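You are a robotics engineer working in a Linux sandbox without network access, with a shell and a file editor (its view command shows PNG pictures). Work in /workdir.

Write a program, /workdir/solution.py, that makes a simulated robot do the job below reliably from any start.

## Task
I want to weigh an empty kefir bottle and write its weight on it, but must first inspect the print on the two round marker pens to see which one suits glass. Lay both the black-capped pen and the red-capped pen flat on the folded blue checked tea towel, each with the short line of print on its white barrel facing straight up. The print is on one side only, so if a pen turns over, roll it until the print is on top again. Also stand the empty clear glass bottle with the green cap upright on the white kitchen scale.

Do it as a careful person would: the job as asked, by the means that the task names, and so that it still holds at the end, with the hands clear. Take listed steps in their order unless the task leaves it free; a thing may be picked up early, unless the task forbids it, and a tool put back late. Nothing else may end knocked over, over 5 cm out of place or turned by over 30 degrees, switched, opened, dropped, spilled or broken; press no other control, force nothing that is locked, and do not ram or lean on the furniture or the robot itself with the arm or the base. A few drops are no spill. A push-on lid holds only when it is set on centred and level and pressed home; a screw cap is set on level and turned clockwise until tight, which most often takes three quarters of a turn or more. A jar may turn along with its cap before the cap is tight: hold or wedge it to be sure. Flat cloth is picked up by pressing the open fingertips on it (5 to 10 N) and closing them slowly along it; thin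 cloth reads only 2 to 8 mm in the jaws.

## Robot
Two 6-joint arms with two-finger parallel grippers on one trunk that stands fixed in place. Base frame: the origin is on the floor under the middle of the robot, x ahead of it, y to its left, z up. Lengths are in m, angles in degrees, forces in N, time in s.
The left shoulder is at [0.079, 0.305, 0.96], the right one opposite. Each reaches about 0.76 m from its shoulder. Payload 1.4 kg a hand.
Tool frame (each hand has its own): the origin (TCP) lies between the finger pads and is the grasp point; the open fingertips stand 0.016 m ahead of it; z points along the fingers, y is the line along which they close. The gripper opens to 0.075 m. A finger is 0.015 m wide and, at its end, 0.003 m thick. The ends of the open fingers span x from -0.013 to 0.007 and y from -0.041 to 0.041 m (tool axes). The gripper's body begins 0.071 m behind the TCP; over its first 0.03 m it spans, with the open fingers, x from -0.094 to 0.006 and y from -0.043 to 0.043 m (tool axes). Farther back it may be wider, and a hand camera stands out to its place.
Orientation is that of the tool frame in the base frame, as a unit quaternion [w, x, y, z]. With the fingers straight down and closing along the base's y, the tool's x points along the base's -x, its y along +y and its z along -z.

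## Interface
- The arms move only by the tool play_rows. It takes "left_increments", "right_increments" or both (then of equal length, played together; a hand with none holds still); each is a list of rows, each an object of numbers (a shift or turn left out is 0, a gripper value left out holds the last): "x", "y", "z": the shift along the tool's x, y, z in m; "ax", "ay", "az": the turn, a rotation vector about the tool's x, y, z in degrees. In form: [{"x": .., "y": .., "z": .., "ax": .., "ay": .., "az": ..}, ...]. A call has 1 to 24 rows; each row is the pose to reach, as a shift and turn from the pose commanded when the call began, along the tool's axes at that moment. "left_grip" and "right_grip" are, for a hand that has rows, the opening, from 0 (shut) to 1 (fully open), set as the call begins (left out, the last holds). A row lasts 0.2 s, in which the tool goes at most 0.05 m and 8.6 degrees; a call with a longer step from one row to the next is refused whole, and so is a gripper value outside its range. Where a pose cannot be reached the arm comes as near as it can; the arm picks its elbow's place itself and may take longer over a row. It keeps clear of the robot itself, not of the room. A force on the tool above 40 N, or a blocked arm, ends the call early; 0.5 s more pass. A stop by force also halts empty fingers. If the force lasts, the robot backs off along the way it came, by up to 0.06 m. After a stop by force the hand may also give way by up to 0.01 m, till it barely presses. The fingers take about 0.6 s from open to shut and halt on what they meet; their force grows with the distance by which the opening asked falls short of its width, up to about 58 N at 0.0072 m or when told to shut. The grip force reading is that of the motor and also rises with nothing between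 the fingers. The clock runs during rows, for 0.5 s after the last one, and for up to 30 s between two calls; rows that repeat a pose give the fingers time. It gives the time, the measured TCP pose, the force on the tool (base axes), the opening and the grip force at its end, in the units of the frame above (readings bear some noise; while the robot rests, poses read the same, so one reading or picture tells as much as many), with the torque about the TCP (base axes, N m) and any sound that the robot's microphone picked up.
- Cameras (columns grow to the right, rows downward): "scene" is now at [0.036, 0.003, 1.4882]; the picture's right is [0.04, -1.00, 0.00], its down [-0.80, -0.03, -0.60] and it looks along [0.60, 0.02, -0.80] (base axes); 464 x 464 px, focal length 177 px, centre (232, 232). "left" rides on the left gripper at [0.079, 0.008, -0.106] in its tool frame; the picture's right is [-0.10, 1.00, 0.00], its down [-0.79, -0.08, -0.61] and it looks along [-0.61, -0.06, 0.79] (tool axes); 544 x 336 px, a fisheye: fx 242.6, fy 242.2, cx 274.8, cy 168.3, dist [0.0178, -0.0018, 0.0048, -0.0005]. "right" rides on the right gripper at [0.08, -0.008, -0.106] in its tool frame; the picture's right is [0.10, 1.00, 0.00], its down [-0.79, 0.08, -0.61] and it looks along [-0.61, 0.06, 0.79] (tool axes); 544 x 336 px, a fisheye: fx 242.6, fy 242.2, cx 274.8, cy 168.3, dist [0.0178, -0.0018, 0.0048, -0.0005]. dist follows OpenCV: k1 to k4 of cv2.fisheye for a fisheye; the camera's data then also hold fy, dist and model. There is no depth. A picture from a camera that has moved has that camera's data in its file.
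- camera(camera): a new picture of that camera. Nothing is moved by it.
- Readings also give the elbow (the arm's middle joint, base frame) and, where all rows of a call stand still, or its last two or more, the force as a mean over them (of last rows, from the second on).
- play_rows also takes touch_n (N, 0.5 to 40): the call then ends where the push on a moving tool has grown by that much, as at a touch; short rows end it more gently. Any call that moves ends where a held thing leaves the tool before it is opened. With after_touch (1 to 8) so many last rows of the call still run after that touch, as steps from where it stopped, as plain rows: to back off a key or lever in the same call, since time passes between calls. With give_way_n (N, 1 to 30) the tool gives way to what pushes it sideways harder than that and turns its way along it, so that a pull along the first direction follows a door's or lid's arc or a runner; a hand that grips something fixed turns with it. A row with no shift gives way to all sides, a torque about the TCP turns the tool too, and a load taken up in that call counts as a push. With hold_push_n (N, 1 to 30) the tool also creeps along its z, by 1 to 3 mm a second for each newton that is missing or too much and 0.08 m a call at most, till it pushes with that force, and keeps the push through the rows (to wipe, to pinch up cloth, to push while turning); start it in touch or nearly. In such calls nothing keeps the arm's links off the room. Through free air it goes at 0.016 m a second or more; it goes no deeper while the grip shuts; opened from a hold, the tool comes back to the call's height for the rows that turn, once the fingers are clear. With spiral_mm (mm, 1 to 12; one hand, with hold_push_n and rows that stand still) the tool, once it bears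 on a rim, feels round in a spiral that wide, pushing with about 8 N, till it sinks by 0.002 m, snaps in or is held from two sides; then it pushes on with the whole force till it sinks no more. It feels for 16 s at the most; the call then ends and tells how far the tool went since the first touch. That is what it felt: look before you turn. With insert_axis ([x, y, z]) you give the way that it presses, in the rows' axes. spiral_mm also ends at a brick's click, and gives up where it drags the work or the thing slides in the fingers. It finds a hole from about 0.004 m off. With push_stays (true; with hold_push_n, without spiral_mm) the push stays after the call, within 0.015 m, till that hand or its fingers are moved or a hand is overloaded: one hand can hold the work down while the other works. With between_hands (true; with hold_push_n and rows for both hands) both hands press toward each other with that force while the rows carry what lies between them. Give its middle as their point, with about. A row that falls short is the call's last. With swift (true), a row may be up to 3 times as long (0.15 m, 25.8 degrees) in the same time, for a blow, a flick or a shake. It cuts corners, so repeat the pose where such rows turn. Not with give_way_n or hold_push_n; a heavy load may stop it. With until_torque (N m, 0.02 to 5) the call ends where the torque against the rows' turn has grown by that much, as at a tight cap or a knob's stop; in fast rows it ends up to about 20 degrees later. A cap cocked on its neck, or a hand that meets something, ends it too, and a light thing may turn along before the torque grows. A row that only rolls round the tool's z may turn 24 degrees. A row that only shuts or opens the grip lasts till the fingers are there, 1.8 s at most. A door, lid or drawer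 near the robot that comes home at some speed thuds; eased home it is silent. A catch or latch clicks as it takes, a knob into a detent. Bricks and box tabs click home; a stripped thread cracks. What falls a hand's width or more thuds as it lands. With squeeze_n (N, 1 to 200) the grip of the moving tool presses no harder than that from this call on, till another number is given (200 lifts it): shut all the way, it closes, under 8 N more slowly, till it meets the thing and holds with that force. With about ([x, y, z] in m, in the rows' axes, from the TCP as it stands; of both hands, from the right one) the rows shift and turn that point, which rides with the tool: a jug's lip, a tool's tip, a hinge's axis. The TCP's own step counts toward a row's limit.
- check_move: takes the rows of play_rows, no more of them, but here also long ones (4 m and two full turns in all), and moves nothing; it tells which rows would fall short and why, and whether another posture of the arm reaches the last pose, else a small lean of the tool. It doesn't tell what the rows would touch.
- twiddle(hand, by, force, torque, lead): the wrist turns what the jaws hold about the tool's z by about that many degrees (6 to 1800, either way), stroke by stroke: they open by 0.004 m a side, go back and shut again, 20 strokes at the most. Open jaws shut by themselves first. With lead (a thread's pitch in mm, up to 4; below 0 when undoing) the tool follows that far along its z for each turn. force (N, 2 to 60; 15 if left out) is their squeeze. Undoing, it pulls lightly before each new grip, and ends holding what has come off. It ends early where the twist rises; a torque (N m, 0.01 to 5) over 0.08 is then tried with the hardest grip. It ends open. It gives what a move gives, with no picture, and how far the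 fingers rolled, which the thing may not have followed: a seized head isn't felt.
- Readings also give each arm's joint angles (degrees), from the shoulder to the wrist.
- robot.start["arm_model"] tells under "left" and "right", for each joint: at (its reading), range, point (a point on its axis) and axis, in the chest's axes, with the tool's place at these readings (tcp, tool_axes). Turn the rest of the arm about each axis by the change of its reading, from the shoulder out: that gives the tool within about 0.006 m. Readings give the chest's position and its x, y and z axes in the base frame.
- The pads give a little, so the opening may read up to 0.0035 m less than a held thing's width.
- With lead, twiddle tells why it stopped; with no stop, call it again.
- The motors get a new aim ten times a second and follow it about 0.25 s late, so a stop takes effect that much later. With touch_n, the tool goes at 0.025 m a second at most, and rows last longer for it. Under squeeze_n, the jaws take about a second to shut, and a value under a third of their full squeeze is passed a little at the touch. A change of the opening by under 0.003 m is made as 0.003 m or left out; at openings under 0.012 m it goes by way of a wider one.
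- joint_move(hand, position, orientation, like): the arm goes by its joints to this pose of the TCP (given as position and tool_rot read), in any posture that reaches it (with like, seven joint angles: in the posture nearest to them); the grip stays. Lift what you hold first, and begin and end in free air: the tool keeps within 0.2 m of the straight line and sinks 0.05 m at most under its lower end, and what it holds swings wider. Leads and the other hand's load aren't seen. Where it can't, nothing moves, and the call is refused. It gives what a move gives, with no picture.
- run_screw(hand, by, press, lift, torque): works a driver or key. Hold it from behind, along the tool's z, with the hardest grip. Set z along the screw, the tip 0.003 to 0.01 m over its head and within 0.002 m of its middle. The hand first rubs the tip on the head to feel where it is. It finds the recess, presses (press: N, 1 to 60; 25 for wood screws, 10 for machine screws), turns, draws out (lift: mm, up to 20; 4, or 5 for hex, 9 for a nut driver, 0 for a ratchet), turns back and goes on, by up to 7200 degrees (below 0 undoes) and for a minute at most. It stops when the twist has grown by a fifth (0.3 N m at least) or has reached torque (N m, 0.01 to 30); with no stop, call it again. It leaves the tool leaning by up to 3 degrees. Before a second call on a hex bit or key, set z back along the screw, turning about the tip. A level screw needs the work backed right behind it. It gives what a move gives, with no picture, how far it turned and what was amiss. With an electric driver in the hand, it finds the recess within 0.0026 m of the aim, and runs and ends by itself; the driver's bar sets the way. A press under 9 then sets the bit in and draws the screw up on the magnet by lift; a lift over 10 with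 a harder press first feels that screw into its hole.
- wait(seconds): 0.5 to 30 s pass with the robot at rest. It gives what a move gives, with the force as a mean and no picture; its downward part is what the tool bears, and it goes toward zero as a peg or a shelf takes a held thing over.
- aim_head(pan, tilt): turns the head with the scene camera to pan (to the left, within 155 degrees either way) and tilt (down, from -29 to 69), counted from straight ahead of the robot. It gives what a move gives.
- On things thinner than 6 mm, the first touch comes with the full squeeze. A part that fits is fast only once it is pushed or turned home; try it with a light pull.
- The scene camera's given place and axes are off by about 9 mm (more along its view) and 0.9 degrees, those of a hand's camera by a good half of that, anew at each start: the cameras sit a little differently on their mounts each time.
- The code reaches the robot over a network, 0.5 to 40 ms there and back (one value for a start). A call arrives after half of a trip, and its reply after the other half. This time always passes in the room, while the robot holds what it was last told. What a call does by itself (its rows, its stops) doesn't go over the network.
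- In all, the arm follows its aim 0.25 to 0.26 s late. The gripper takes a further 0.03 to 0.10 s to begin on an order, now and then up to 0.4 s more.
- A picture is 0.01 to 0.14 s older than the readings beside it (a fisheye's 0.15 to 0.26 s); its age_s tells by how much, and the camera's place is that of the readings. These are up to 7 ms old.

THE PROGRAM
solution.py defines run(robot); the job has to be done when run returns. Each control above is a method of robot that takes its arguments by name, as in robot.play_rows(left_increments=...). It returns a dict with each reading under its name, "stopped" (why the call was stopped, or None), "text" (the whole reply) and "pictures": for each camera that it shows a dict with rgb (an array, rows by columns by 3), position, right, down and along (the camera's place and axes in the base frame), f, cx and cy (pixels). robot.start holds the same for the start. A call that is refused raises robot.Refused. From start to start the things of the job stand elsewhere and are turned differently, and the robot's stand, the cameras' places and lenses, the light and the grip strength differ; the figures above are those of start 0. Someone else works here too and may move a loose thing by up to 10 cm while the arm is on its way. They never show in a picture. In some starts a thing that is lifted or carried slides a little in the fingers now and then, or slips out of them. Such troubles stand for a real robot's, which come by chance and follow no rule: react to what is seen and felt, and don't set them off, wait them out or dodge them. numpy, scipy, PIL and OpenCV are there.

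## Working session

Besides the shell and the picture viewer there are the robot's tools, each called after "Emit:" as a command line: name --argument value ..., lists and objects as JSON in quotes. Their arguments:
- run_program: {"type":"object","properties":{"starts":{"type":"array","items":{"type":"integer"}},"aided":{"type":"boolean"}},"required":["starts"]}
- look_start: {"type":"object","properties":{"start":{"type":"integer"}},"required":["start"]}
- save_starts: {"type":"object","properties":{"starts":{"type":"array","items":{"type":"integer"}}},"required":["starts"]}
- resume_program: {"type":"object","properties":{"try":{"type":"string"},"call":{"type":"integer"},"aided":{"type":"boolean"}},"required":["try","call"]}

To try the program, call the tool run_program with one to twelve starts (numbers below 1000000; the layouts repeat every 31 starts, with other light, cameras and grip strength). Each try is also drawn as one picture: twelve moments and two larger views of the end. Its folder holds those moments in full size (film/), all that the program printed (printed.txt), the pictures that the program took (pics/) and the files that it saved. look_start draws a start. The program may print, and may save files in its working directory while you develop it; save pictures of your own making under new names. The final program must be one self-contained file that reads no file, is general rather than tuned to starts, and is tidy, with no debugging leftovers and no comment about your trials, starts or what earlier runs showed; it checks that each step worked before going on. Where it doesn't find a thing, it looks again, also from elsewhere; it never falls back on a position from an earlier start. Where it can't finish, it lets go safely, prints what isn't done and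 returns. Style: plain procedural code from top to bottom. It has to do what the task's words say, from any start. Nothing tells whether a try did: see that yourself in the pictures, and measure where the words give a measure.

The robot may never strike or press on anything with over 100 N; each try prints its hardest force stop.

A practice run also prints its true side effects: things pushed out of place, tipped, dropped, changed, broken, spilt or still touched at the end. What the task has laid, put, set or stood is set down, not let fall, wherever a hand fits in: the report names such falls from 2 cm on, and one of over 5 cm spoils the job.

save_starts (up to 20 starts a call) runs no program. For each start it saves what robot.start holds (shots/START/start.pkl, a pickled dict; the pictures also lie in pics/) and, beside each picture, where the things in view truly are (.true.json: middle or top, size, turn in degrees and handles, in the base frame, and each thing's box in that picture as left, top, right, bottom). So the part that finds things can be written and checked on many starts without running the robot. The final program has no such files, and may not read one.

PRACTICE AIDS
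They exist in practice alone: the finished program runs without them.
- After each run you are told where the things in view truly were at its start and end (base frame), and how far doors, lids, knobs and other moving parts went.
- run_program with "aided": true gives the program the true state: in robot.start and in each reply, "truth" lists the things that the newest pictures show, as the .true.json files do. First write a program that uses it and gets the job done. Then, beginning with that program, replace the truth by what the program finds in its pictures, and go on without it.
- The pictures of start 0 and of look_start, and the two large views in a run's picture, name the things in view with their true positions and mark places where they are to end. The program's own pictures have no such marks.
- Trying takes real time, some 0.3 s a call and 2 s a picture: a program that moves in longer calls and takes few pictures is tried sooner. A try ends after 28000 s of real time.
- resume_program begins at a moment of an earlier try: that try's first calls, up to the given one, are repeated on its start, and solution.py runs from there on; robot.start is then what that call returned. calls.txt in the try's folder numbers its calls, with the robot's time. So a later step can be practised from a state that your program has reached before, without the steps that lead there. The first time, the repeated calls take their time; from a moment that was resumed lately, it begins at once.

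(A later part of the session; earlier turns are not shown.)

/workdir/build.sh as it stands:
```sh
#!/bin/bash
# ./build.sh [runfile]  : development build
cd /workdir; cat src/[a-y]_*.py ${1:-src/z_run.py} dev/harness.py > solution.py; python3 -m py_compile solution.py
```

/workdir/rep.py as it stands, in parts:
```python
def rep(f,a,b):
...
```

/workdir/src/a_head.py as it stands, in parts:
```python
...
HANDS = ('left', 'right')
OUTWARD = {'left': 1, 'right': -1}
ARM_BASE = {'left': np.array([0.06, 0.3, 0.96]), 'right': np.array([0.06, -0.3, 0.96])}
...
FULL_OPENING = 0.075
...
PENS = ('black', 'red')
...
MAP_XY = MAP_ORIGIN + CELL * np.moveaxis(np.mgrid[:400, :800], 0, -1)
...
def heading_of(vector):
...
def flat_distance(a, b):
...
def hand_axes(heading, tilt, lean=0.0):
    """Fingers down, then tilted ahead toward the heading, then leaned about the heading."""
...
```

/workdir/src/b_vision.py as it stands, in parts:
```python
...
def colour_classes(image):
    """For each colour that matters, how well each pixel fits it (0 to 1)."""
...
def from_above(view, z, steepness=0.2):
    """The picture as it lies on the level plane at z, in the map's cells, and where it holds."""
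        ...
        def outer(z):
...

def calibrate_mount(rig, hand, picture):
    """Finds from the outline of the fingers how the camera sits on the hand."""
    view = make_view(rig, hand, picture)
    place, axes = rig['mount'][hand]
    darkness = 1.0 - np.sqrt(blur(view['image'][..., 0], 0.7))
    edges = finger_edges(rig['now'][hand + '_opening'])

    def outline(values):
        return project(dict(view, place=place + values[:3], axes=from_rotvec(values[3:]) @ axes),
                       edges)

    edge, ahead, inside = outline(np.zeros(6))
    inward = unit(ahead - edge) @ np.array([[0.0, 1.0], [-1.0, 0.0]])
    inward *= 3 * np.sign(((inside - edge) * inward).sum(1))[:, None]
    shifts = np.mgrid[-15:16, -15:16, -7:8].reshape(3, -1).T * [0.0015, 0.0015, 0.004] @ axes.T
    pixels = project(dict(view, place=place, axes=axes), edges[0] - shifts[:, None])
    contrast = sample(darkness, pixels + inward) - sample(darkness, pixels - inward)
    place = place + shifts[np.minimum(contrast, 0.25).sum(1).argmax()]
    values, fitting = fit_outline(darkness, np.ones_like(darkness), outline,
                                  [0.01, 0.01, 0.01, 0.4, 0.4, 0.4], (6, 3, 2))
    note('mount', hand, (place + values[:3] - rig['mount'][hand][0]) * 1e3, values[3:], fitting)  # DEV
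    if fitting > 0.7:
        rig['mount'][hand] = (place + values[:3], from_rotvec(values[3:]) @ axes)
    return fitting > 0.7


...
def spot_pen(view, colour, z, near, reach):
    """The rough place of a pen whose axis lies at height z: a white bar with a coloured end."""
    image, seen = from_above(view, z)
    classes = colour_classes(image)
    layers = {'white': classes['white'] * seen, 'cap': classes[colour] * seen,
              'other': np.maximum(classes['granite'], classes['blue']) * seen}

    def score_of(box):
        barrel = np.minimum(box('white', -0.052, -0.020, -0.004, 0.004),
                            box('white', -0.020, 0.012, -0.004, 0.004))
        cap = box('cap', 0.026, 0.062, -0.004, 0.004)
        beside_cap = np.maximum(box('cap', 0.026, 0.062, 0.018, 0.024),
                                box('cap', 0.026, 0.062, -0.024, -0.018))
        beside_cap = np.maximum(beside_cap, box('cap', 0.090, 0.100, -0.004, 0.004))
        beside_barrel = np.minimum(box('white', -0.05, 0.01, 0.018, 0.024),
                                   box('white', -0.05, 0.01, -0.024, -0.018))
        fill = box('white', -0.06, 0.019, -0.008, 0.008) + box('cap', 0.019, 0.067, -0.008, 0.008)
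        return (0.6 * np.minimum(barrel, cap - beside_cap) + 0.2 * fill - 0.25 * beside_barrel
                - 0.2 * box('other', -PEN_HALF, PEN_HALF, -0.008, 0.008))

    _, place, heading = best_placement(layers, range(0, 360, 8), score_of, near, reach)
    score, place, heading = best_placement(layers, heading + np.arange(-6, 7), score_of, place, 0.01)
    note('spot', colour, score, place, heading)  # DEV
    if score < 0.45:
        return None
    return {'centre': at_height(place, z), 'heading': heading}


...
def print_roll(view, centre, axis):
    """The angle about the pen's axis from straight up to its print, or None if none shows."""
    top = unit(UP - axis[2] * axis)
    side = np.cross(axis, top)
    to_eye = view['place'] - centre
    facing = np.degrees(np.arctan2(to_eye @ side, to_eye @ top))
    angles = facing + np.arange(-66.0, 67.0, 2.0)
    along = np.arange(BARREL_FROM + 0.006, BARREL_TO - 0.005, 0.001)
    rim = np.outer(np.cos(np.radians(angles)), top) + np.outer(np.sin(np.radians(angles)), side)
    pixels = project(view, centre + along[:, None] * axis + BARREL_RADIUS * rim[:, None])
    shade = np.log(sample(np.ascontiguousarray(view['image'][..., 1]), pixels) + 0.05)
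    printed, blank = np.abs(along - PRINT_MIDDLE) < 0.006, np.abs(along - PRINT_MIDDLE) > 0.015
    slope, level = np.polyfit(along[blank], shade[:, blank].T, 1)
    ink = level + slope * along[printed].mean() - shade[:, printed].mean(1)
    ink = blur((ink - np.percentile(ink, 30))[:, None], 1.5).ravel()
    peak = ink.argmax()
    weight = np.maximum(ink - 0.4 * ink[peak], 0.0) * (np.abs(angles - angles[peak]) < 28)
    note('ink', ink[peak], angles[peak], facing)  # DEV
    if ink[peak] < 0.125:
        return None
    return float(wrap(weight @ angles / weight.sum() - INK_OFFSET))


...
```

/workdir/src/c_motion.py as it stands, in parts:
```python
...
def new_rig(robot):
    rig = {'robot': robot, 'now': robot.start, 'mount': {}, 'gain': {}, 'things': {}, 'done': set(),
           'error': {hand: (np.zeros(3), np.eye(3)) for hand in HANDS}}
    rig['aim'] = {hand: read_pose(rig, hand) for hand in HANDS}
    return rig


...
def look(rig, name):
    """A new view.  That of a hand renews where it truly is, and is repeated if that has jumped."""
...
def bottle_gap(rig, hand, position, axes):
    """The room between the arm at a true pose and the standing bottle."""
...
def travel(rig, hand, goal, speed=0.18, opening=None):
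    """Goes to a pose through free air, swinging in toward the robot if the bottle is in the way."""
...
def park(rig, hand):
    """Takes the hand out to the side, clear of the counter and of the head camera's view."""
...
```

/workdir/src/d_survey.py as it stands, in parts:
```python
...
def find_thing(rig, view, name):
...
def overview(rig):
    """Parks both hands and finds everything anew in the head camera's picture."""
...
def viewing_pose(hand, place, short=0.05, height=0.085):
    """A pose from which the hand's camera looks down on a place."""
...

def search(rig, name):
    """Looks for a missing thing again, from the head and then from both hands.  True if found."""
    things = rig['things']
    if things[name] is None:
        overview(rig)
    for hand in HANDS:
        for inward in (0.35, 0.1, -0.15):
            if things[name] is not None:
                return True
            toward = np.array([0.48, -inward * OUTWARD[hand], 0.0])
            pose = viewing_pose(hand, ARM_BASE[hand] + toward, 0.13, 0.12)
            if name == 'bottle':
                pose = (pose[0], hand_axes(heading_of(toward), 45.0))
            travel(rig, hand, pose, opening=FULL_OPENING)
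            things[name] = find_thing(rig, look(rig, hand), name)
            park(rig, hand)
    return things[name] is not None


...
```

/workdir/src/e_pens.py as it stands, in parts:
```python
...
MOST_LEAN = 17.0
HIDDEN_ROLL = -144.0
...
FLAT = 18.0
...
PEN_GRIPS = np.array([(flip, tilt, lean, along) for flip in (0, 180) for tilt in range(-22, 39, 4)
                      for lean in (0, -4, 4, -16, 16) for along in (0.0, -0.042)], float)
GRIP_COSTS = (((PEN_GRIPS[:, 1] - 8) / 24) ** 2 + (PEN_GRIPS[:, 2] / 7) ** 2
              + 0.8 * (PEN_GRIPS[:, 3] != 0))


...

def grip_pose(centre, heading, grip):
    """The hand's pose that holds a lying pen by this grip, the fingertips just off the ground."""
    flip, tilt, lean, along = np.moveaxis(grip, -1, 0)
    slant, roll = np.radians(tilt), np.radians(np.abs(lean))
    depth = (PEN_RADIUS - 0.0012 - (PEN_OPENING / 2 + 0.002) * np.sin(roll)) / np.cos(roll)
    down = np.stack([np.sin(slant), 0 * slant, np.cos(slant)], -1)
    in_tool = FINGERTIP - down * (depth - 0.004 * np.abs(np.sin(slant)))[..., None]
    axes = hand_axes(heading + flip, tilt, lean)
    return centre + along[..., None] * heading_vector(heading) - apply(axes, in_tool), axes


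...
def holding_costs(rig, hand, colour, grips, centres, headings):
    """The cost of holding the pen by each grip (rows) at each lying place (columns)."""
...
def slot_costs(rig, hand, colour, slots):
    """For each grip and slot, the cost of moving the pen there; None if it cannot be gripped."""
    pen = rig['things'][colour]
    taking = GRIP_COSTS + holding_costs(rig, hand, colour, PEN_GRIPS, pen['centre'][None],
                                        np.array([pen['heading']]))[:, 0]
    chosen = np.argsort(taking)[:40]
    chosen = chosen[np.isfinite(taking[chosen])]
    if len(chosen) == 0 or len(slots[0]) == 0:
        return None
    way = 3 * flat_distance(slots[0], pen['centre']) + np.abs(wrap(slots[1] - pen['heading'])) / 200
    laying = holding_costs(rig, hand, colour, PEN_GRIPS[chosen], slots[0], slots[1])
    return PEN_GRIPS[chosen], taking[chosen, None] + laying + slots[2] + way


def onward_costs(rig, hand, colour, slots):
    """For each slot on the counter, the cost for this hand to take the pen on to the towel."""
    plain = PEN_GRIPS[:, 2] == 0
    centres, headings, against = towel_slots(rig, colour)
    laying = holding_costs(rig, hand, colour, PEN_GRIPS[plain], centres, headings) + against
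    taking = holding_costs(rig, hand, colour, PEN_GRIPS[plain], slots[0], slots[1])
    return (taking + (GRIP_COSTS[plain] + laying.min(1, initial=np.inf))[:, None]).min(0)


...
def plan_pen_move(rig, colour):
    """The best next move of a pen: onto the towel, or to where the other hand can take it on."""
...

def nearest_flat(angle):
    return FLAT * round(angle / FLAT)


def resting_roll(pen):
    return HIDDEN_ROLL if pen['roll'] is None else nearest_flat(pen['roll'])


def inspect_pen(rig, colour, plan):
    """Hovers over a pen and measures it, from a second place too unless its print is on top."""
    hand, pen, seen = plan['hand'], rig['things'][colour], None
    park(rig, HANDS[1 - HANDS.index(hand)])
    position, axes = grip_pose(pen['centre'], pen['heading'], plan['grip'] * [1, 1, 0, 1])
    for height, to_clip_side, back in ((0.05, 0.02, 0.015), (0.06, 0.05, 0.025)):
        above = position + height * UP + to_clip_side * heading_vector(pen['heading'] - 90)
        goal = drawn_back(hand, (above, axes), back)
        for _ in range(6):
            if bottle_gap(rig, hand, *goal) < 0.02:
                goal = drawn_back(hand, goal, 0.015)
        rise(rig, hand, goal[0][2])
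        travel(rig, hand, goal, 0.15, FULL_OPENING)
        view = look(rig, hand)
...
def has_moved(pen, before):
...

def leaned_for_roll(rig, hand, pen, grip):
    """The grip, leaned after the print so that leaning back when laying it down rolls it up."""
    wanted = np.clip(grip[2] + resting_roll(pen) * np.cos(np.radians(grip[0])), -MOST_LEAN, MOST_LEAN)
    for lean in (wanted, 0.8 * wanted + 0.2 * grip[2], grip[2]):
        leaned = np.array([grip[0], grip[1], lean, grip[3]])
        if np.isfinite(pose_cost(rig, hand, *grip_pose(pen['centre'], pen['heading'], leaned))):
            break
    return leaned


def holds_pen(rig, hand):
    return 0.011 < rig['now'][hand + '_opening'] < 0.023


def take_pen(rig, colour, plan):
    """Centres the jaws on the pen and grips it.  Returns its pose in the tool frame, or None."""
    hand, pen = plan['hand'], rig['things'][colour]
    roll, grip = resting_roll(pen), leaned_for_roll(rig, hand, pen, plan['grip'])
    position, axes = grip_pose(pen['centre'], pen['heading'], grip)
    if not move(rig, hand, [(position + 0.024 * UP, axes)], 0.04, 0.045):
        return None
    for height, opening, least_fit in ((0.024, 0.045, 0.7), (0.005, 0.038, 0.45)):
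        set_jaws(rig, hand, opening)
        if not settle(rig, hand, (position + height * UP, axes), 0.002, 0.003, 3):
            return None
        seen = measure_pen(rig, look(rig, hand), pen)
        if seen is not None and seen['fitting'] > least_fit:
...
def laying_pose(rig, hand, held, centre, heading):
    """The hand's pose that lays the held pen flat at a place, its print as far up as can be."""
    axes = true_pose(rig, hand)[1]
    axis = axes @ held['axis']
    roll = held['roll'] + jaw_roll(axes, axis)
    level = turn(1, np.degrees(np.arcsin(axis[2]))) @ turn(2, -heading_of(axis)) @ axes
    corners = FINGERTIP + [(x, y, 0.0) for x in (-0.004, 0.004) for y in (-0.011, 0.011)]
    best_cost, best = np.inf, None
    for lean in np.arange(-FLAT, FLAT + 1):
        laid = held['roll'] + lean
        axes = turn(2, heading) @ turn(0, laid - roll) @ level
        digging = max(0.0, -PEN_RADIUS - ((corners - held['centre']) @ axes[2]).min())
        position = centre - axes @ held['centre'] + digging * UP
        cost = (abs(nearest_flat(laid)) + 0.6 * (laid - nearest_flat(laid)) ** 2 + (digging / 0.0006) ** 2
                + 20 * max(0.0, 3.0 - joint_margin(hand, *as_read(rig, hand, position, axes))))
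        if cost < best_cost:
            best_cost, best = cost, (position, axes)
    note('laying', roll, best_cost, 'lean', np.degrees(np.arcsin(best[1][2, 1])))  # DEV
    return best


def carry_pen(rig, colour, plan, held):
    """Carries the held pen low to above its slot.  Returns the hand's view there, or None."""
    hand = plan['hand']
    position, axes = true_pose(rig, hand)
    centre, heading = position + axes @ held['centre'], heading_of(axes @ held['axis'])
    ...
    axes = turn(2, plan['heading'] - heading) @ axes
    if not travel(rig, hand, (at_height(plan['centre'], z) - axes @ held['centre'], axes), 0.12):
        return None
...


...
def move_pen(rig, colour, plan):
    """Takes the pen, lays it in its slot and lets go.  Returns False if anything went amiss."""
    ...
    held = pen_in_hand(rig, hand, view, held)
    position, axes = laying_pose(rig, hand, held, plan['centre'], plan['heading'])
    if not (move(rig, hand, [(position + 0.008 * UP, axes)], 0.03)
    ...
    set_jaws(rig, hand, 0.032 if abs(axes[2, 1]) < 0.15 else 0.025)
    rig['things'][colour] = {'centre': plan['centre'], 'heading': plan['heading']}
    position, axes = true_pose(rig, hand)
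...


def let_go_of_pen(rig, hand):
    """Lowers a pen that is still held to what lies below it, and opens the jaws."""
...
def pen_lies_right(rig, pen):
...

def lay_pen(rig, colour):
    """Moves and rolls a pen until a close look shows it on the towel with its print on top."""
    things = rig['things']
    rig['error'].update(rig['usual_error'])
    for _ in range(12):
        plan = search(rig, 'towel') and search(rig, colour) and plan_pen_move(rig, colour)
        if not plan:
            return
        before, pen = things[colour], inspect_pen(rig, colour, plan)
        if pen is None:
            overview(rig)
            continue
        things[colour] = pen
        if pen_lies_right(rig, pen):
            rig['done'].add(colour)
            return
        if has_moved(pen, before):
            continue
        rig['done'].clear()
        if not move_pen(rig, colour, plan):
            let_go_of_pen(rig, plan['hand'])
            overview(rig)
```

```bash
cd /workdir && cat rep.py && cp -r src /tmp/src_bak_017 && cat > e.py <<'E'
from rep import *
f='src/e_pens.py'
rep(f,'''                      for lean in (0, -4, 4, -16, 16) for along in (0.0, -0.042)], float)
GRIP_COSTS = (((PEN_GRIPS[:, 1] - 8) / 24) ** 2 + (PEN_GRIPS[:, 2] / 7) ** 2
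              + 0.8 * (PEN_GRIPS[:, 3] != 0))
''','''                      for lean in (0, -4, 4, -14, 14, -MOST_LEAN, MOST_LEAN)
                      for along in (0.0, -0.042)], float)
''')
rep(f,'''def nearest_flat(angle):
    return FLAT * round(angle / FLAT)


def resting_roll(pen):
    return HIDDEN_ROLL if pen['roll'] is None else nearest_flat(pen['roll'])


''','')
rep(f,'''def grip_pose(centre, heading, grip):''','''def nearest_flat(angle):
    return FLAT * round(angle / FLAT)


def resting_roll(pen):
    """How far the print lies from the top; a pen not yet seen from close by is planned for with 0."""
    roll = pen.get('roll', 0.0)
    return HIDDEN_ROLL if roll is None else nearest_flat(roll)


def rolling_leans(roll):
    """For each grip, the lean after the print from which straightening up rolls it to the top."""
    return np.clip(roll * np.cos(np.radians(PEN_GRIPS[:, 0])), -MOST_LEAN, MOST_LEAN)


def grip_costs(roll):
    _, tilt, lean, along = PEN_GRIPS.T
    return ((tilt - 8) / 24) ** 2 + ((lean - rolling_leans(roll)) / 7) ** 2 + 0.8 * (along != 0)


def grip_pose(centre, heading, grip):''')
rep(f,'''    taking = GRIP_COSTS + holding_costs(rig, hand, colour, PEN_GRIPS, pen['centre'][None],
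                                        np.array([pen['heading']]))[:, 0]
''','''    roll = resting_roll(pen)
    taking = grip_costs(roll) + holding_costs(rig, hand, colour, PEN_GRIPS, pen['centre'][None],
                                              np.array([pen['heading']]))[:, 0]
''')
rep(f,'''    laying = holding_costs(rig, hand, colour, PEN_GRIPS[chosen], slots[0], slots[1])
''','''    straightened = PEN_GRIPS - np.outer(rolling_leans(roll), [0, 0, 1, 0])
    laying = holding_costs(rig, hand, colour, straightened[chosen], slots[0], slots[1])
''')
rep(f,"(GRIP_COSTS[plain] + laying","(grip_costs(0.0)[plain] + laying")
import re
s=open(f).read()
a=s.index('def leaned_for_roll');b=s.index('def holds_pen')
open(f,'w').write(s[:a]+s[b:])
rep(f,'''    hand, pen = plan['hand'], rig['things'][colour]
    roll, grip = resting_roll(pen), leaned_for_roll(rig, hand, pen, plan['grip'])
''','''    hand, grip, pen = plan['hand'], plan['grip'], rig['things'][colour]
    roll = resting_roll(pen)
''')
rep(f,'''    """The hand's pose that lays the held pen flat at a place, its print as far up as can be."""''',
'''    """The hand's pose that lays the held pen flat, its print as far up as can be, and that roll."""''')
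rep(f,"0.6 * (laid - nearest_flat(laid)) ** 2 + (digging / 0.0006) ** 2\n","3 * (laid - nearest_flat(laid)) ** 2 + (digging / 0.0006) ** 2\n")
rep(f,"best_cost, best = cost, (position, axes)\n","best_cost, best = cost, (position, axes, laid)\n")
rep(f,"position, axes = laying_pose(","position, axes, roll = laying_pose(")
rep(f,"{'centre': plan['centre'], 'heading': plan['heading']}","{'centre': plan['centre'], 'heading': plan['heading'], 'roll': roll}")
rep(f,"held['centre'], axes), 0.12):","held['centre'], axes), 0.07):")
s=open(f).read()
a=s.index('def lay_pen')
open(f,'w').write(s[:a]+'''def lay_pen(rig, colour):
    """Moves and rolls a pen until a close look shows it on the towel with its print on top."""
    things, misses = rig['things'], 0
    rig['error'].update(rig['usual_error'])
    while rig['tries_left'][colour] and misses < 5 and search(rig, 'towel') and search(rig, colour):
        rig['tries_left'][colour] -= 1
        before, plan = things[colour], plan_pen_move(rig, colour)
        pen = plan and inspect_pen(rig, colour, plan)
        if pen is None:
            misses += 1
            overview(rig)
            if things[colour] is not None and not has_moved(things[colour], before):
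                search_with_hands(rig, colour)
            continue
        things[colour] = pen
        if pen_lies_right(rig, pen):
            rig['done'].add(colour)
            return
        if has_moved(pen, before) or np.sign(resting_roll(pen)) != np.sign(resting_roll(before)):
            continue
        rig['done'].clear()
        if not move_pen(rig, colour, plan):
            let_go_of_pen(rig, plan['hand'])
            overview(rig)

''')
f='src/d_survey.py'
s=open(f).read()
a=s.index('def search(');b=s.index('def calibrate')
open(f,'w').write(s[:a]+'''def search_with_hands(rig, name):
    """Looks for a thing from several places with the hands' cameras, until one shows it."""
    for hand in HANDS:
        for inward in (0.35, 0.1, -0.15):
            toward = np.array([0.48, -inward * OUTWARD[hand], 0.0])
            pose = viewing_pose(hand, ARM_BASE[hand] + toward, 0.13, 0.12)
            if name == 'bottle':
                pose = (pose[0], hand_axes(heading_of(toward), 45.0))
            if bottle_gap(rig, hand, *pose) < 0.02:
                continue
            travel(rig, hand, pose, opening=FULL_OPENING)
            found = find_thing(rig, look(rig, hand), name)
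            park(rig, hand)
            if found is not None:
                rig['things'][name] = found
                return


def search(rig, name):
    """Looks for a missing thing again, from the head and then from the hands.  True if found."""
    if rig['things'][name] is None:
        overview(rig)
    if rig['things'][name] is None:
        search_with_hands(rig, name)
    return rig['things'][name] is not None


'''+s[b:])
rep('src/c_motion.py','''           'error': {hand: (np.zeros(3), np.eye(3)) for hand in HANDS}}''','''           'tries_left': {colour: 24 for colour in PENS},
           'error': {hand: (np.zeros(3), np.eye(3)) for hand in HANDS}}''')
f='src/b_vision.py'
rep(f,"    if ink[peak] < 0.125:\n","    if ink[peak] < np.interp(abs(angles[peak] - facing), [54.0, 62.0], [0.125, 0.2]):\n")
rep(f,'''    image, seen = from_above(view, z)
    classes = colour_classes(image)
''','''    image, seen = from_above(view, z)
    seen *= np.min([flat_distance(MAP_XY, base) for base in ARM_BASE.values()], 0) < 0.74
    classes = colour_classes(image)
''')
E
python3 e.py && ./build.sh && ls dev && python3 - <<'E'
import json,glob,numpy as np,pickle
m=0
for s in range(31):
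    T=json.load(open(glob.glob(f'/workdir/shots/{s}/pics/*scene.true.json')[0]))
    T=T if isinstance(T,list) else T.get('things',T)
    d=[min(np.hypot(t['centre'][0]-.06,t['centre'][1]-y) for y in(.3,-.3)) for t in T if t['name']=='marker pen']
    m=max(m,max(d))
print(m)
E
```

```text
def rep(f,a,b):
    s=open(f).read(); assert s.count(a)==1,(s.count(a),a); open(f,'w').write(s.replace(a,b))
def repfun(f,name,b):
    import re
    s=open(f).read(); m=re.search(r'^def '+name+r'\(.*?(?=^def |^# ----|\Z)',s,re.S|re.M); assert m,name
    open(f,'w').write(s[:m.start()]+(b.strip('\n')+'\n\n\n' if b.strip() else '')+s[m.end():])
drop_pen.py
e1.py
e2.py
e3.py
harness.py
kin.py
lib0.py
only_bottle.py
probe_bottle.py
0.5938787755089417
```

```bash
cd /workdir && grep -n "def search_with_hands\|def rolling_leans\|tries_left" src/*.py && ./build.sh <(cat src/z_run.py dev/drop_pen.py) && grep -c "injected" solution.py
```

```text
src/c_motion.py:16:           'tries_left': {colour: 24 for colour in PENS},
src/d_survey.py:121:def search_with_hands(rig, name):
src/e_pens.py:29:def rolling_leans(roll):
src/e_pens.py:344:    while rig['tries_left'][colour] and misses < 5 and search(rig, 'towel') and search(rig, colour):
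src/e_pens.py:345:        rig['tries_left'][colour] -= 1
1
```

Emit:
run_program --starts '[201,205,206,207,208,209]' --aided true

```text
start 201: the program ran to its end; ended at 263 s after 160 calls; force stops 0; side effects: none; picture: runs/017_start201/film.png
truly, at the start (base frame, m): marker pen middle [0.491, -0.297, 0.919], turned 27.0 degrees; folded tea towel middle [0.423, -0.089, 0.918], turned -39.0 degrees; marker pen middle [0.55, 0.075, 0.919], turned 12.0 degrees; glass bottle middle [0.679, -0.016, 1.023], turned 95.0 degrees; kitchen scale pan top [0.538, 0.22, 0.928], turned -90.0 degrees; kitchen scale tare button middle [0.434, 0.165, 0.929], slid to -0.0 (shut 0.0, open 0.002); kitchen scale middle [0.52, 0.22, 0.919], turned -90.0 degrees; top left unit drawer middle [0.577, 0.45, 0.786], slid to 0.0 (shut 0.0, open 0.475); dial middle [0.66, 0.54, 0.958], turned to 0.0 degrees (shut 0.0, open 355.0); kitchen timer middle [0.66, 0.54, 0.927], turned -80.0 degrees
truly, at the end (base frame, m): marker pen middle [0.419, -0.113, 0.936], turned -13.0 degrees; folded tea towel middle [0.424, -0.092, 0.918], turned -40.0 degrees; marker pen middle [0.43, -0.071, 0.936], turned -12.0 degrees; glass bottle middle [0.679, -0.016, 1.023], turned 95.0 degrees; kitchen scale pan top [0.538, 0.22, 0.928], turned -90.0 degrees; dial middle [0.66, 0.54, 0.958], turned to 0.0 degrees (shut 0.0, open 355.0); kitchen scale tare button middle [0.434, 0.165, 0.929], slid to -0.0 (shut 0.0, open 0.002); wooden spoon middle [0.42, -0.85, 0.918], turned -90.0 degrees; kitchen scale middle [0.52, 0.22, 0.919], turned -90.0 degrees; top left unit drawer middle [0.577, 0.45, 0.786], slid to 0.0 (shut 0.0, open 0.475); kitchen timer middle [0.66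, 0.54, 0.927], turned -80.0 degrees
truly, parts that move: kitchen scale tare button slides from 0 (shut) to 2 (open) mm: -0 at the start, -0 to -0 on the way, -0 at the end; top left unit drawer slides from 0 (shut) to 475 (open) mm: 0 at the start, 0 to 0 on the way, 0 at the end; dial turns from 0 (shut) to 355 (open) degrees: 0 at the start, 0 to 0 on the way, 0 at the end; left middle cupboard door turns from 0 (shut) to 108 (open) degrees: 0 at the start, 0 to 0 on the way, 0 at the end
{'red', 'black'}

start 205: the program ran to its end; ended at 277 s after 168 calls; force stops 0; side effects: none; picture: runs/017_start205/film.png
truly, at the start (base frame, m): marker pen middle [0.524, -0.291, 0.919], turned 130.0 degrees; folded tea towel middle [0.442, -0.066, 0.918], turned 143.0 degrees; marker pen middle [0.479, 0.138, 0.919], turned 4.0 degrees; glass bottle middle [0.636, 0.086, 1.023], turned -161.0 degrees; kitchen scale pan top [0.488, 0.27, 0.928], turned -90.0 degrees; kitchen scale tare button middle [0.384, 0.215, 0.929], slid to -0.0 (shut 0.0, open 0.002); kitchen scale middle [0.47, 0.27, 0.919], turned -90.0 degrees; top left unit drawer middle [0.527, 0.5, 0.786], slid to 0.0 (shut 0.0, open 0.475); small glass bowl middle [0.68, 0.22, 0.939], turned -90.0 degrees; wooden spoon middle [0.37, -0.8, 0.918], turned -90.0 degrees; green bottle cap middle [0.636, 0.086, 1.131], turned -161.0 degrees; dial middle [0.61, 0.59, 0.958], turned to 0.0 degrees (shut 0.0, open 355.0); kitchen timer middle [0.61, 0.59, 0.927], turned -80.0 degrees
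truly, at the end (base frame, m): marker pen middle [0.436, -0.083, 0.936], turned 156.0 degrees; folded tea towel middle [0.443, -0.065, 0.918], turned 143.0 degrees; marker pen middle [0.471, -0.029, 0.936], turned -36.0 degrees; glass bottle middle [0.636, 0.086, 1.023], turned -161.0 degrees; kitchen scale pan top [0.488, 0.27, 0.928], turned -90.0 degrees; kitchen scale tare button middle [0.384, 0.215, 0.929], slid to -0.0 (shut 0.0, open 0.002); kitchen scale middle [0.47, 0.27, 0.919], turned -90.0 degrees; wooden spoon middle [0.37, -0.8, 0.918], turned -90.0 degrees; dial middle [0.61, 0.59, 0.958], turned to 0.0 degrees (shut 0.0, open 355.0); top left unit drawer middle [0.527, 0.5, 0.786], slid to 0.0 (shut 0.0, open 0.475); kitchen timer middle [0.61, 0.59, 0.927], turned -80.0 degrees
truly, parts that move: kitchen scale tare button slides from 0 (shut) to 2 (open) mm: -0 at the start, -0 to -0 on the way, -0 at the end; top left unit drawer slides from 0 (shut) to 475 (open) mm: 0 at the start, 0 to 0 on the way, 0 at the end; dial turns from 0 (shut) to 355 (open) degrees: 0 at the start, 0 to 0 on the way, 0 at the end; left middle cupboard door turns from 0 (shut) to 108 (open) degrees: 0 at the start, 0 to 0 on the way, 0 at the end
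{'black', 'red'}

start 206: the program ran to its end; ended at 301 s after 184 calls; force stops 0; side effects: none; picture: runs/017_start206/film.png
truly, at the start (base frame, m): marker pen middle [0.5, -0.396, 0.919], turned 115.0 degrees; folded tea towel middle [0.488, -0.186, 0.918], turned -119.0 degrees; marker pen middle [0.422, 0.078, 0.919], turned -25.0 degrees; glass bottle middle [0.716, 0.033, 1.023], turned 137.0 degrees; kitchen scale pan top [0.538, 0.22, 0.928], turned -90.0 degrees; kitchen scale tare button middle [0.434, 0.165, 0.929], slid to -0.0 (shut 0.0, open 0.002); kitchen scale middle [0.52, 0.22, 0.919], turned -90.0 degrees; top left unit drawer middle [0.577, 0.45, 0.786], slid to 0.0 (shut 0.0, open 0.475); dial middle [0.66, 0.54, 0.958], turned to 0.0 degrees (shut 0.0, open 355.0); kitchen timer middle [0.66, 0.54, 0.927], turned -80.0 degrees
truly, at the end (base frame, m): marker pen middle [0.474, -0.203, 0.936], turned 144.0 degrees; folded tea towel middle [0.489, -0.186, 0.918], turned -119.0 degrees; marker pen middle [0.499, -0.171, 0.936], turned -36.0 degrees; glass bottle middle [0.716, 0.033, 1.023], turned 137.0 degrees; kitchen scale pan top [0.538, 0.22, 0.928], turned -90.0 degrees; dial middle [0.66, 0.54, 0.958], turned to 0.0 degrees (shut 0.0, open 355.0); wooden spoon middle [0.42, -0.85, 0.918], turned -90.0 degrees; kitchen timer middle [0.66, 0.54, 0.927], turned -80.0 degrees; top left unit drawer middle [0.577, 0.45, 0.786], slid to 0.0 (shut 0.0, open 0.475); kitchen scale middle [0.52, 0.22, 0.919], turned -90.0 degrees
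truly, parts that move: kitchen scale tare button slides from 0 (shut) to 2 (open) mm: -0 at the start, -0 to -0 on the way, -0 at the end; top left unit drawer slides from 0 (shut) to 475 (open) mm: 0 at the start, 0 to 0 on the way, 0 at the end; dial turns from 0 (shut) to 355 (open) degrees: 0 at the start, 0 to 0 on the way, 0 at the end; right middle cupboard door turns from 0 (shut) to 108 (open) degrees: 0 at the start, 0 to 0 on the way, 0 at the end; left middle cupboard door turns from 0 (shut) to 108 (open) degrees: 0 at the start, 0 to 0 on the way, 0 at the end
{'red', 'black'}

start 207: the program ran to its end; ended at 291 s after 183 calls; force stops 0; side effects: none; picture: runs/017_start207/film.png
truly, at the start (base frame, m): marker pen middle [0.508, -0.324, 0.919], turned 173.0 degrees; folded tea towel middle [0.531, -0.138, 0.918], turned -98.0 degrees; marker pen middle [0.478, 0.02, 0.919], turned 149.0 degrees; glass bottle middle [0.726, -0.074, 1.023], turned -149.0 degrees; kitchen scale pan top [0.538, 0.17, 0.928], turned -90.0 degrees; kitchen scale tare button middle [0.434, 0.115, 0.929], slid to -0.0 (shut 0.0, open 0.002); kitchen scale middle [0.52, 0.17, 0.919], turned -90.0 degrees; top left unit drawer middle [0.577, 0.4, 0.786], slid to 0.0 (shut 0.0, open 0.475); dial middle [0.66, 0.49, 0.958], turned to 0.0 degrees (shut 0.0, open 355.0); kitchen timer middle [0.66, 0.49, 0.927], turned -80.0 degrees
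truly, at the end (base frame, m): marker pen middle [0.525, -0.163, 0.936], turned 168.0 degrees; folded tea towel middle [0.531, -0.138, 0.918], turned -98.0 degrees; marker pen middle [0.534, -0.115, 0.936], turned 168.0 degrees; glass bottle middle [0.726, -0.074, 1.023], turned -149.0 degrees; kitchen scale pan top [0.538, 0.17, 0.928], turned -90.0 degrees; dial middle [0.66, 0.49, 0.958], turned to 0.0 degrees (shut 0.0, open 355.0); kitchen timer middle [0.66, 0.49, 0.927], turned -80.0 degrees; top left unit drawer middle [0.577, 0.4, 0.786], slid to 0.0 (shut 0.0, open 0.475)
truly, parts that move: kitchen scale tare button slides from 0 (shut) to 2 (open) mm: -0 at the start, -0 to -0 on the way, -0 at the end; top left unit drawer slides from 0 (shut) to 475 (open) mm: 0 at the start, 0 to 0 on the way, 0 at the end; dial turns from 0 (shut) to 355 (open) degrees: 0 at the start, 0 to 0 on the way, 0 at the end; left middle cupboard door turns from 0 (shut) to 108 (open) degrees: 0 at the start, 0 to 0 on the way, 0 at the end
{'black', 'red'}

start 208: the program ran to its end; ended at 653 s after 442 calls; force stops 0; side effects: none; picture: runs/017_start208/film.png
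truly, at the start (base frame, m): marker pen middle [0.543, -0.366, 0.919], turned 140.0 degrees; folded tea towel middle [0.625, -0.163, 0.918], turned 16.0 degrees; marker pen middle [0.477, 0.065, 0.919], turned -16.0 degrees; glass bottle middle [0.613, 0.024, 1.023], turned 61.0 degrees; kitchen scale pan top [0.588, 0.22, 0.928], turned -90.0 degrees; kitchen scale tare button middle [0.484, 0.165, 0.929], slid to -0.0 (shut 0.0, open 0.002); kitchen scale middle [0.57, 0.22, 0.919], turned -90.0 degrees; top left unit drawer middle [0.627, 0.45, 0.786], slid to 0.0 (shut 0.0, open 0.475); right middle cupboard door middle [0.429, -0.449, 0.515], turned to 0.0 degrees (shut 0.0, open 108.0); second left unit drawer middle [0.627, 0.45, 0.641], slid to 0.0 (shut 0.0, open 0.475)
truly, at the end (base frame, m): marker pen middle [0.641, -0.182, 0.936], turned 166.0 degrees; folded tea towel middle [0.646, -0.161, 0.918], turned 15.0 degrees; marker pen middle [0.636, -0.114, 0.936], turned 12.0 degrees; glass bottle middle [0.618, 0.024, 1.023], turned 63.0 degrees; kitchen scale pan top [0.588, 0.22, 0.928], turned -90.0 degrees; kitchen scale tare button middle [0.484, 0.165, 0.929], slid to -0.0 (shut 0.0, open 0.002); wooden spoon middle [0.47, -0.85, 0.918], turned -90.0 degrees
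truly, parts that move: kitchen scale tare button slides from 0 (shut) to 2 (open) mm: -0 at the start, -0 to -0 on the way, -0 at the end; top left unit drawer slides from 0 (shut) to 475 (open) mm: 0 at the start, 0 to 0 on the way, 0 at the end; right middle cupboard door turns from 0 (shut) to 108 (open) degrees: 0 at the start, 0 to 0 on the way, 0 at the end; second left unit drawer slides from 0 (shut) to 475 (open) mm: 0 at the start, 0 to 0 on the way, 0 at the end; left middle cupboard door turns from 0 (shut) to 108 (open) degrees: 0 at the start, 0 to 0 on the way, 0 at the end
{'black', 'red'}

start 209: the program ran to its end; ended at 345 s after 230 calls; force stops 0; side effects: none; picture: runs/017_start209/film.png
truly, at the start (base frame, m): marker pen middle [0.467, -0.376, 0.919], turned 106.0 degrees; folded tea towel middle [0.535, -0.154, 0.918], turned -74.0 degrees; marker pen middle [0.45, 0.034, 0.919], turned 15.0 degrees; glass bottle middle [0.65, 0.02, 1.023], turned -90.0 degrees; kitchen scale pan top [0.538, 0.17, 0.928], turned -90.0 degrees; kitchen scale tare button middle [0.434, 0.115, 0.929], slid to -0.0 (shut 0.0, open 0.002); kitchen scale middle [0.52, 0.17, 0.919], turned -90.0 degrees; top left unit drawer middle [0.577, 0.4, 0.786], slid to 0.0 (shut 0.0, open 0.475); dial middle [0.66, 0.49, 0.958], turned to 0.0 degrees (shut 0.0, open 355.0); kitchen timer middle [0.66, 0.49, 0.927], turned -80.0 degrees
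truly, at the end (base frame, m): marker pen middle [0.537, -0.176, 0.936], turned 180.0 degrees; folded tea towel middle [0.539, -0.157, 0.918], turned -73.0 degrees; marker pen middle [0.54, -0.133, 0.936], turned 0.0 degrees; glass bottle middle [0.65, 0.02, 1.023], turned -90.0 degrees; kitchen scale pan top [0.538, 0.17, 0.928], turned -90.0 degrees; dial middle [0.66, 0.49, 0.958], turned to 0.0 degrees (shut 0.0, open 355.0); kitchen timer middle [0.66, 0.49, 0.927], turned -80.0 degrees; top left unit drawer middle [0.577, 0.4, 0.786], slid to 0.0 (shut 0.0, open 0.475); kitchen scale middle [0.52, 0.17, 0.919], turned -90.0 degrees; kitchen scale tare button middle [0.434, 0.115, 0.929], slid to -0.0 (shut 0.0, open 0.002); wooden spoon middle [0.42, -0.9, 0.918], turned -90.0 degrees
truly, parts that move: kitchen scale tare button slides from 0 (shut) to 2 (open) mm: -0 at the start, -0 to -0 on the way, -0 at the end; top left unit drawer slides from 0 (shut) to 475 (open) mm: 0 at the start, 0 to 0 on the way, 0 at the end; dial turns from 0 (shut) to 355 (open) degrees: 0 at the start, 0 to 0 on the way, 0 at the end; right middle cupboard door turns from 0 (shut) to 108 (open) degrees: 0 at the start, 0 to 0 on the way, 0 at the end; left middle cupboard door turns from 0 (shut) to 108 (open) degrees: 0 at the start, 0 to 0 on the way, 0 at the end
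{'red', 'black'}
```

```bash
cd /workdir && for s in 201 205 206 207 208 209; do echo == $s; python3 story.py 017_start$s 0 400 | cut -c1-200; done
```

```text
== 201
16 b 1.7 r [0 14 0 0] t t0/0 ink(0.37,15,7) roll 0.988 fit 1 STOP
42 b 1.5 r [0 10 0 0] t t0/0 ink(0.19,16,8) roll 4.706 fit 1 t1/0 lay 0>1 lean 0
73 b 0.0 r [0 10 0 0] t t0/0 ink(0.26,14,12) roll 2.041 fit 0.93
80 r 3.1 l [0 34 0 0] t t0/0 ink(0.36,10,4) roll 0.955 fit 1 STOP
106 r 1.5 r [0 22 0 0] t t0/36 ink(0.20,-28,16) roll -37.0 fit 0.97
113 r 1.3 r [0 30 -17 0] t t0/36 ink(0.33,-32,18) roll -41.9 fit 0.98 lay -36>0 lean 18 t0/0
147 r 0.3 r [0 18 0 0] t t0/0 ink(0.25,11,15) roll 1.53 fit 0.95
154 b 1.0 r [0 10 0 0] t t0/0 ink(0.23,14,14) roll 2.524 fit 0.91
== 205
16 b 2.2 r [180 22 0 0] t t0/0 ink(0.38,8,2) roll 0.811 fit 1 STOP
47 b 1.3 r [180 14 0 0] t t18/0 ink(0.37,29,-1) roll 19.83 fit 1
53 b 1.6 r [180 30 -14 0] t t18/0 ink(0.40,27,1) roll 20.03 fit 0.98 t12/0 lay 14>0 lean -0 t3/0
89 b 0.1 r [180 14 0 0] t t0/0 ink(0.36,9,1) roll -0.57 fit 1
96 r 2.8 l [0 30 0 0] t t0/0 ink(0.38,10,2) roll 0.521 fit 1 STOP
121 r 2.6 l [0 30 0 0] t t0/0 ink(0.43,9,-1) roll 0.269 fit 1 lay -0>0 lean -0
155 r 1.4 l [0 30 0 0] t t0/0 ink(0.48,12,6) roll 1.439 fit 1
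162 b 1.3 r [180 18 0 0] t t0/0 ink(0.41,9,-3) roll 0.884 fit 0.97
== 206
16 b 2.0 r [180 18 0 0] t t0/54 ink(0.37,13,-1) roll 0.342 fit 1 STOP
49 b 1.7 r [180 14 0 0] t t0/54 ink(0.43,7,-1) roll 1.352 fit 1 lay 0>0 lean -0
80 b 0.1 r [180 14 0 0] t t0/54 ink(0.44,11,-1) roll 1.094 fit 1
87 r 2.8 r [0 26 4 0] t t0/54 ink(0.17,-42,24) roll None fit 0.98
94 r 4.7 l [0 30 -17 0] c t0/54 ink(0.36,-51,5) roll -58.9 fit 1 STOP
127 r 2.6 r [0 30 0 0] t t0/36 ink(0.41,-29,21) roll -40.1 fit 1
135 r 2.6 r [0 38 -17 0] t t0/36 ink(0.37,-31,25) roll -39.9 fit 1 t0/35 lay -35>0 lean 18 t0/2
171 r 0.4 r [0 22 0 0] t t0/0 ink(0.44,9,17) roll -0.81 fit 1
178 b 1.1 r [180 14 0 0] t t0/0 ink(0.39,12,-2) roll 0.043 fit 1
== 207
16 b 1.8 r [180 22 0 0] t t0/18 ink(0.39,6,6) roll -1.53 fit 0.98 STOP
41 b 7.5 r [180 22 0 0] t t36/18 ink(0.40,-34,4) roll -43.7 fit 1
47 b 6.6 r [180 18 17 0] t t36/18 ink(0.38,-36,4) roll -44.5 fit 1 lay -35>18 lean -0 t19/18
80 b 0.4 r [180 18 17 0] t t18/18 ink(0.36,-5,1) roll -17.9 fit 1 t17/18 lay -17>0 lean -0 t0/18
118 b 0.5 r [180 26 0 0] t t0/18 ink(0.34,13,1) roll 1.713 fit 1
124 r 2.6 r [180 26 4 0] t t0/18 ink(0.37,-9,-5) roll -18.9 fit 1
132 r 1.9 r [180 30 17 0] t t0/18 ink(0.43,-11,1) roll -20.6 fit 0.98 lay -17>0 lean 0 t0/0
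171 r 0.8 r [180 30 0 0] t t0/0 ink(0.37,7,1) roll 0.390 fit 0.98
177 b 1.6 r [180 26 0 0] t t0/0 ink(0.36,16,2) roll 1.23 fit 1
== 208
18 b 3.9 r [180 38 4 0] t t0/0 ink(0.34,8,-0) roll -0.24 fit 0.98 STOP
45 b 3.3 r [180 38 0 0] t t179/0
54 b 3.6 r [180 38 4 0] t t179/0 ink(0.03,47,7) roll None fit 0.98
61 b 2.3 r [180 38 17 0] t t179/0 ink(0.05,54,8) roll None fit 0.97 t178/0 lay -143>108 lean -18 t143/0
97 b 2.4 r [180 38 17 0] t t144/0 ink(0.07,-63,3) roll None fit 0.95 t143/0 lay -142>108 lean -18 t109/0
132 b 3.0 r [180 38 14 0] t t108/0 ink(0.04,-59,7) roll None fit 0.96 lay -140>108 lean -18 t76/0
167 b 3.0 r [180 38 14 0] t t72/0 ink(0.09,-58,8) roll None fit 0.96 t71/0 lay -141>108 lean -18 t39/0
210 b 2.8 r [180 38 17 0] t t54/0 ink(0.22,-45,5) roll -55.3 fit 0.98 lay -53>18 lean -18 t19/0
249 b 2.8 r [180 38 17 0] t t18/0 ink(0.31,-12,4) roll -20.8 fit 0.95 t17/0 lay -17>0 lean 0 t1/0
290 b 5.8 r [180 38 0 0] t t0/0 ink(0.41,10,-0) roll 0.654 fit 0.97
297 r 7.7 l [0 22 0 0] c t0/0 ink(0.42,10,2) roll 0.625 fit 1 STOP
325 r 5.5 r [0 38 4 -0.042] t t0/0 ink(0.35,11,21) roll 1.786 fit 0.98 STOP
351 r 4.5 r [0 34 0 -0.042] t t0/54 ink(0.35,71,19) roll 63.94 fit 0.96
358 r 3.6 r [0 34 17 -0.042] t t0/54 ink(0.32,70,22) roll 62.45 fit 0.98 t0/55 lay 53>18 lean -18 t0/20
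393 r 3.4 r [0 38 17 -0.042] t t0/18 ink(0.35,29,19) roll 20.32 fit 1 lay 17>0 lean 0 t0/1
428 r 3.1 r [0 38 0 -0.042] t t0/0 ink(0.32,9,17) roll 0.044 fit 1
435 b 8.6 r [180 38 14 0] t t0/0 ink(0.27,9,-5) roll -0.23 fit 0.91
== 209
16 b 2.7 r [180 26 0 0] t t54/0
26 b 2.5 r [180 18 0 0] t t54/0 ink(0.54,-45,-1) roll -57.1 fit 1
33 b 1.6 r [180 18 17 0] t t54/0 ink(0.45,-45,-1) roll -58.0 fit 1 STOP
64 b 2.2 r [180 18 0 0] t t90/0 ink(0.08,54,-4) roll None fit 1
71 b 1.3 r [180 26 17 0] t t90/0 ink(0.08,-67,-1) roll None fit 1 t89/0 lay -143>108 lean -18 t54/0
106 b 0.5 r [180 26 17 0] t t54/0 ink(0.23,-50,4) roll -61.1 fit 0.98 lay -53>18 lean -18 t19/0
143 b 0.5 r [180 26 17 0] t t18/0 ink(0.49,-10,4) roll -18.2 fit 0.98 lay -17>0 lean 0 t1/0
179 b 0.5 r [180 26 0 0] t t0/0 ink(0.46,10,2) roll -0.23 fit 0.98
187 r 2.4 r [0 30 0 0] t t0/0 ink(0.41,9,19) roll -0.73 fit 1 lay 0>0 lean 0 t0/1
217 r 0.8 r [0 30 0 0] t t0/0 ink(0.45,6,16) roll -0.53 fit 1
224 b 1.5 r [180 26 0 0] t t0/0 ink(0.49,17,1) roll 1.241 fit 0.98
```

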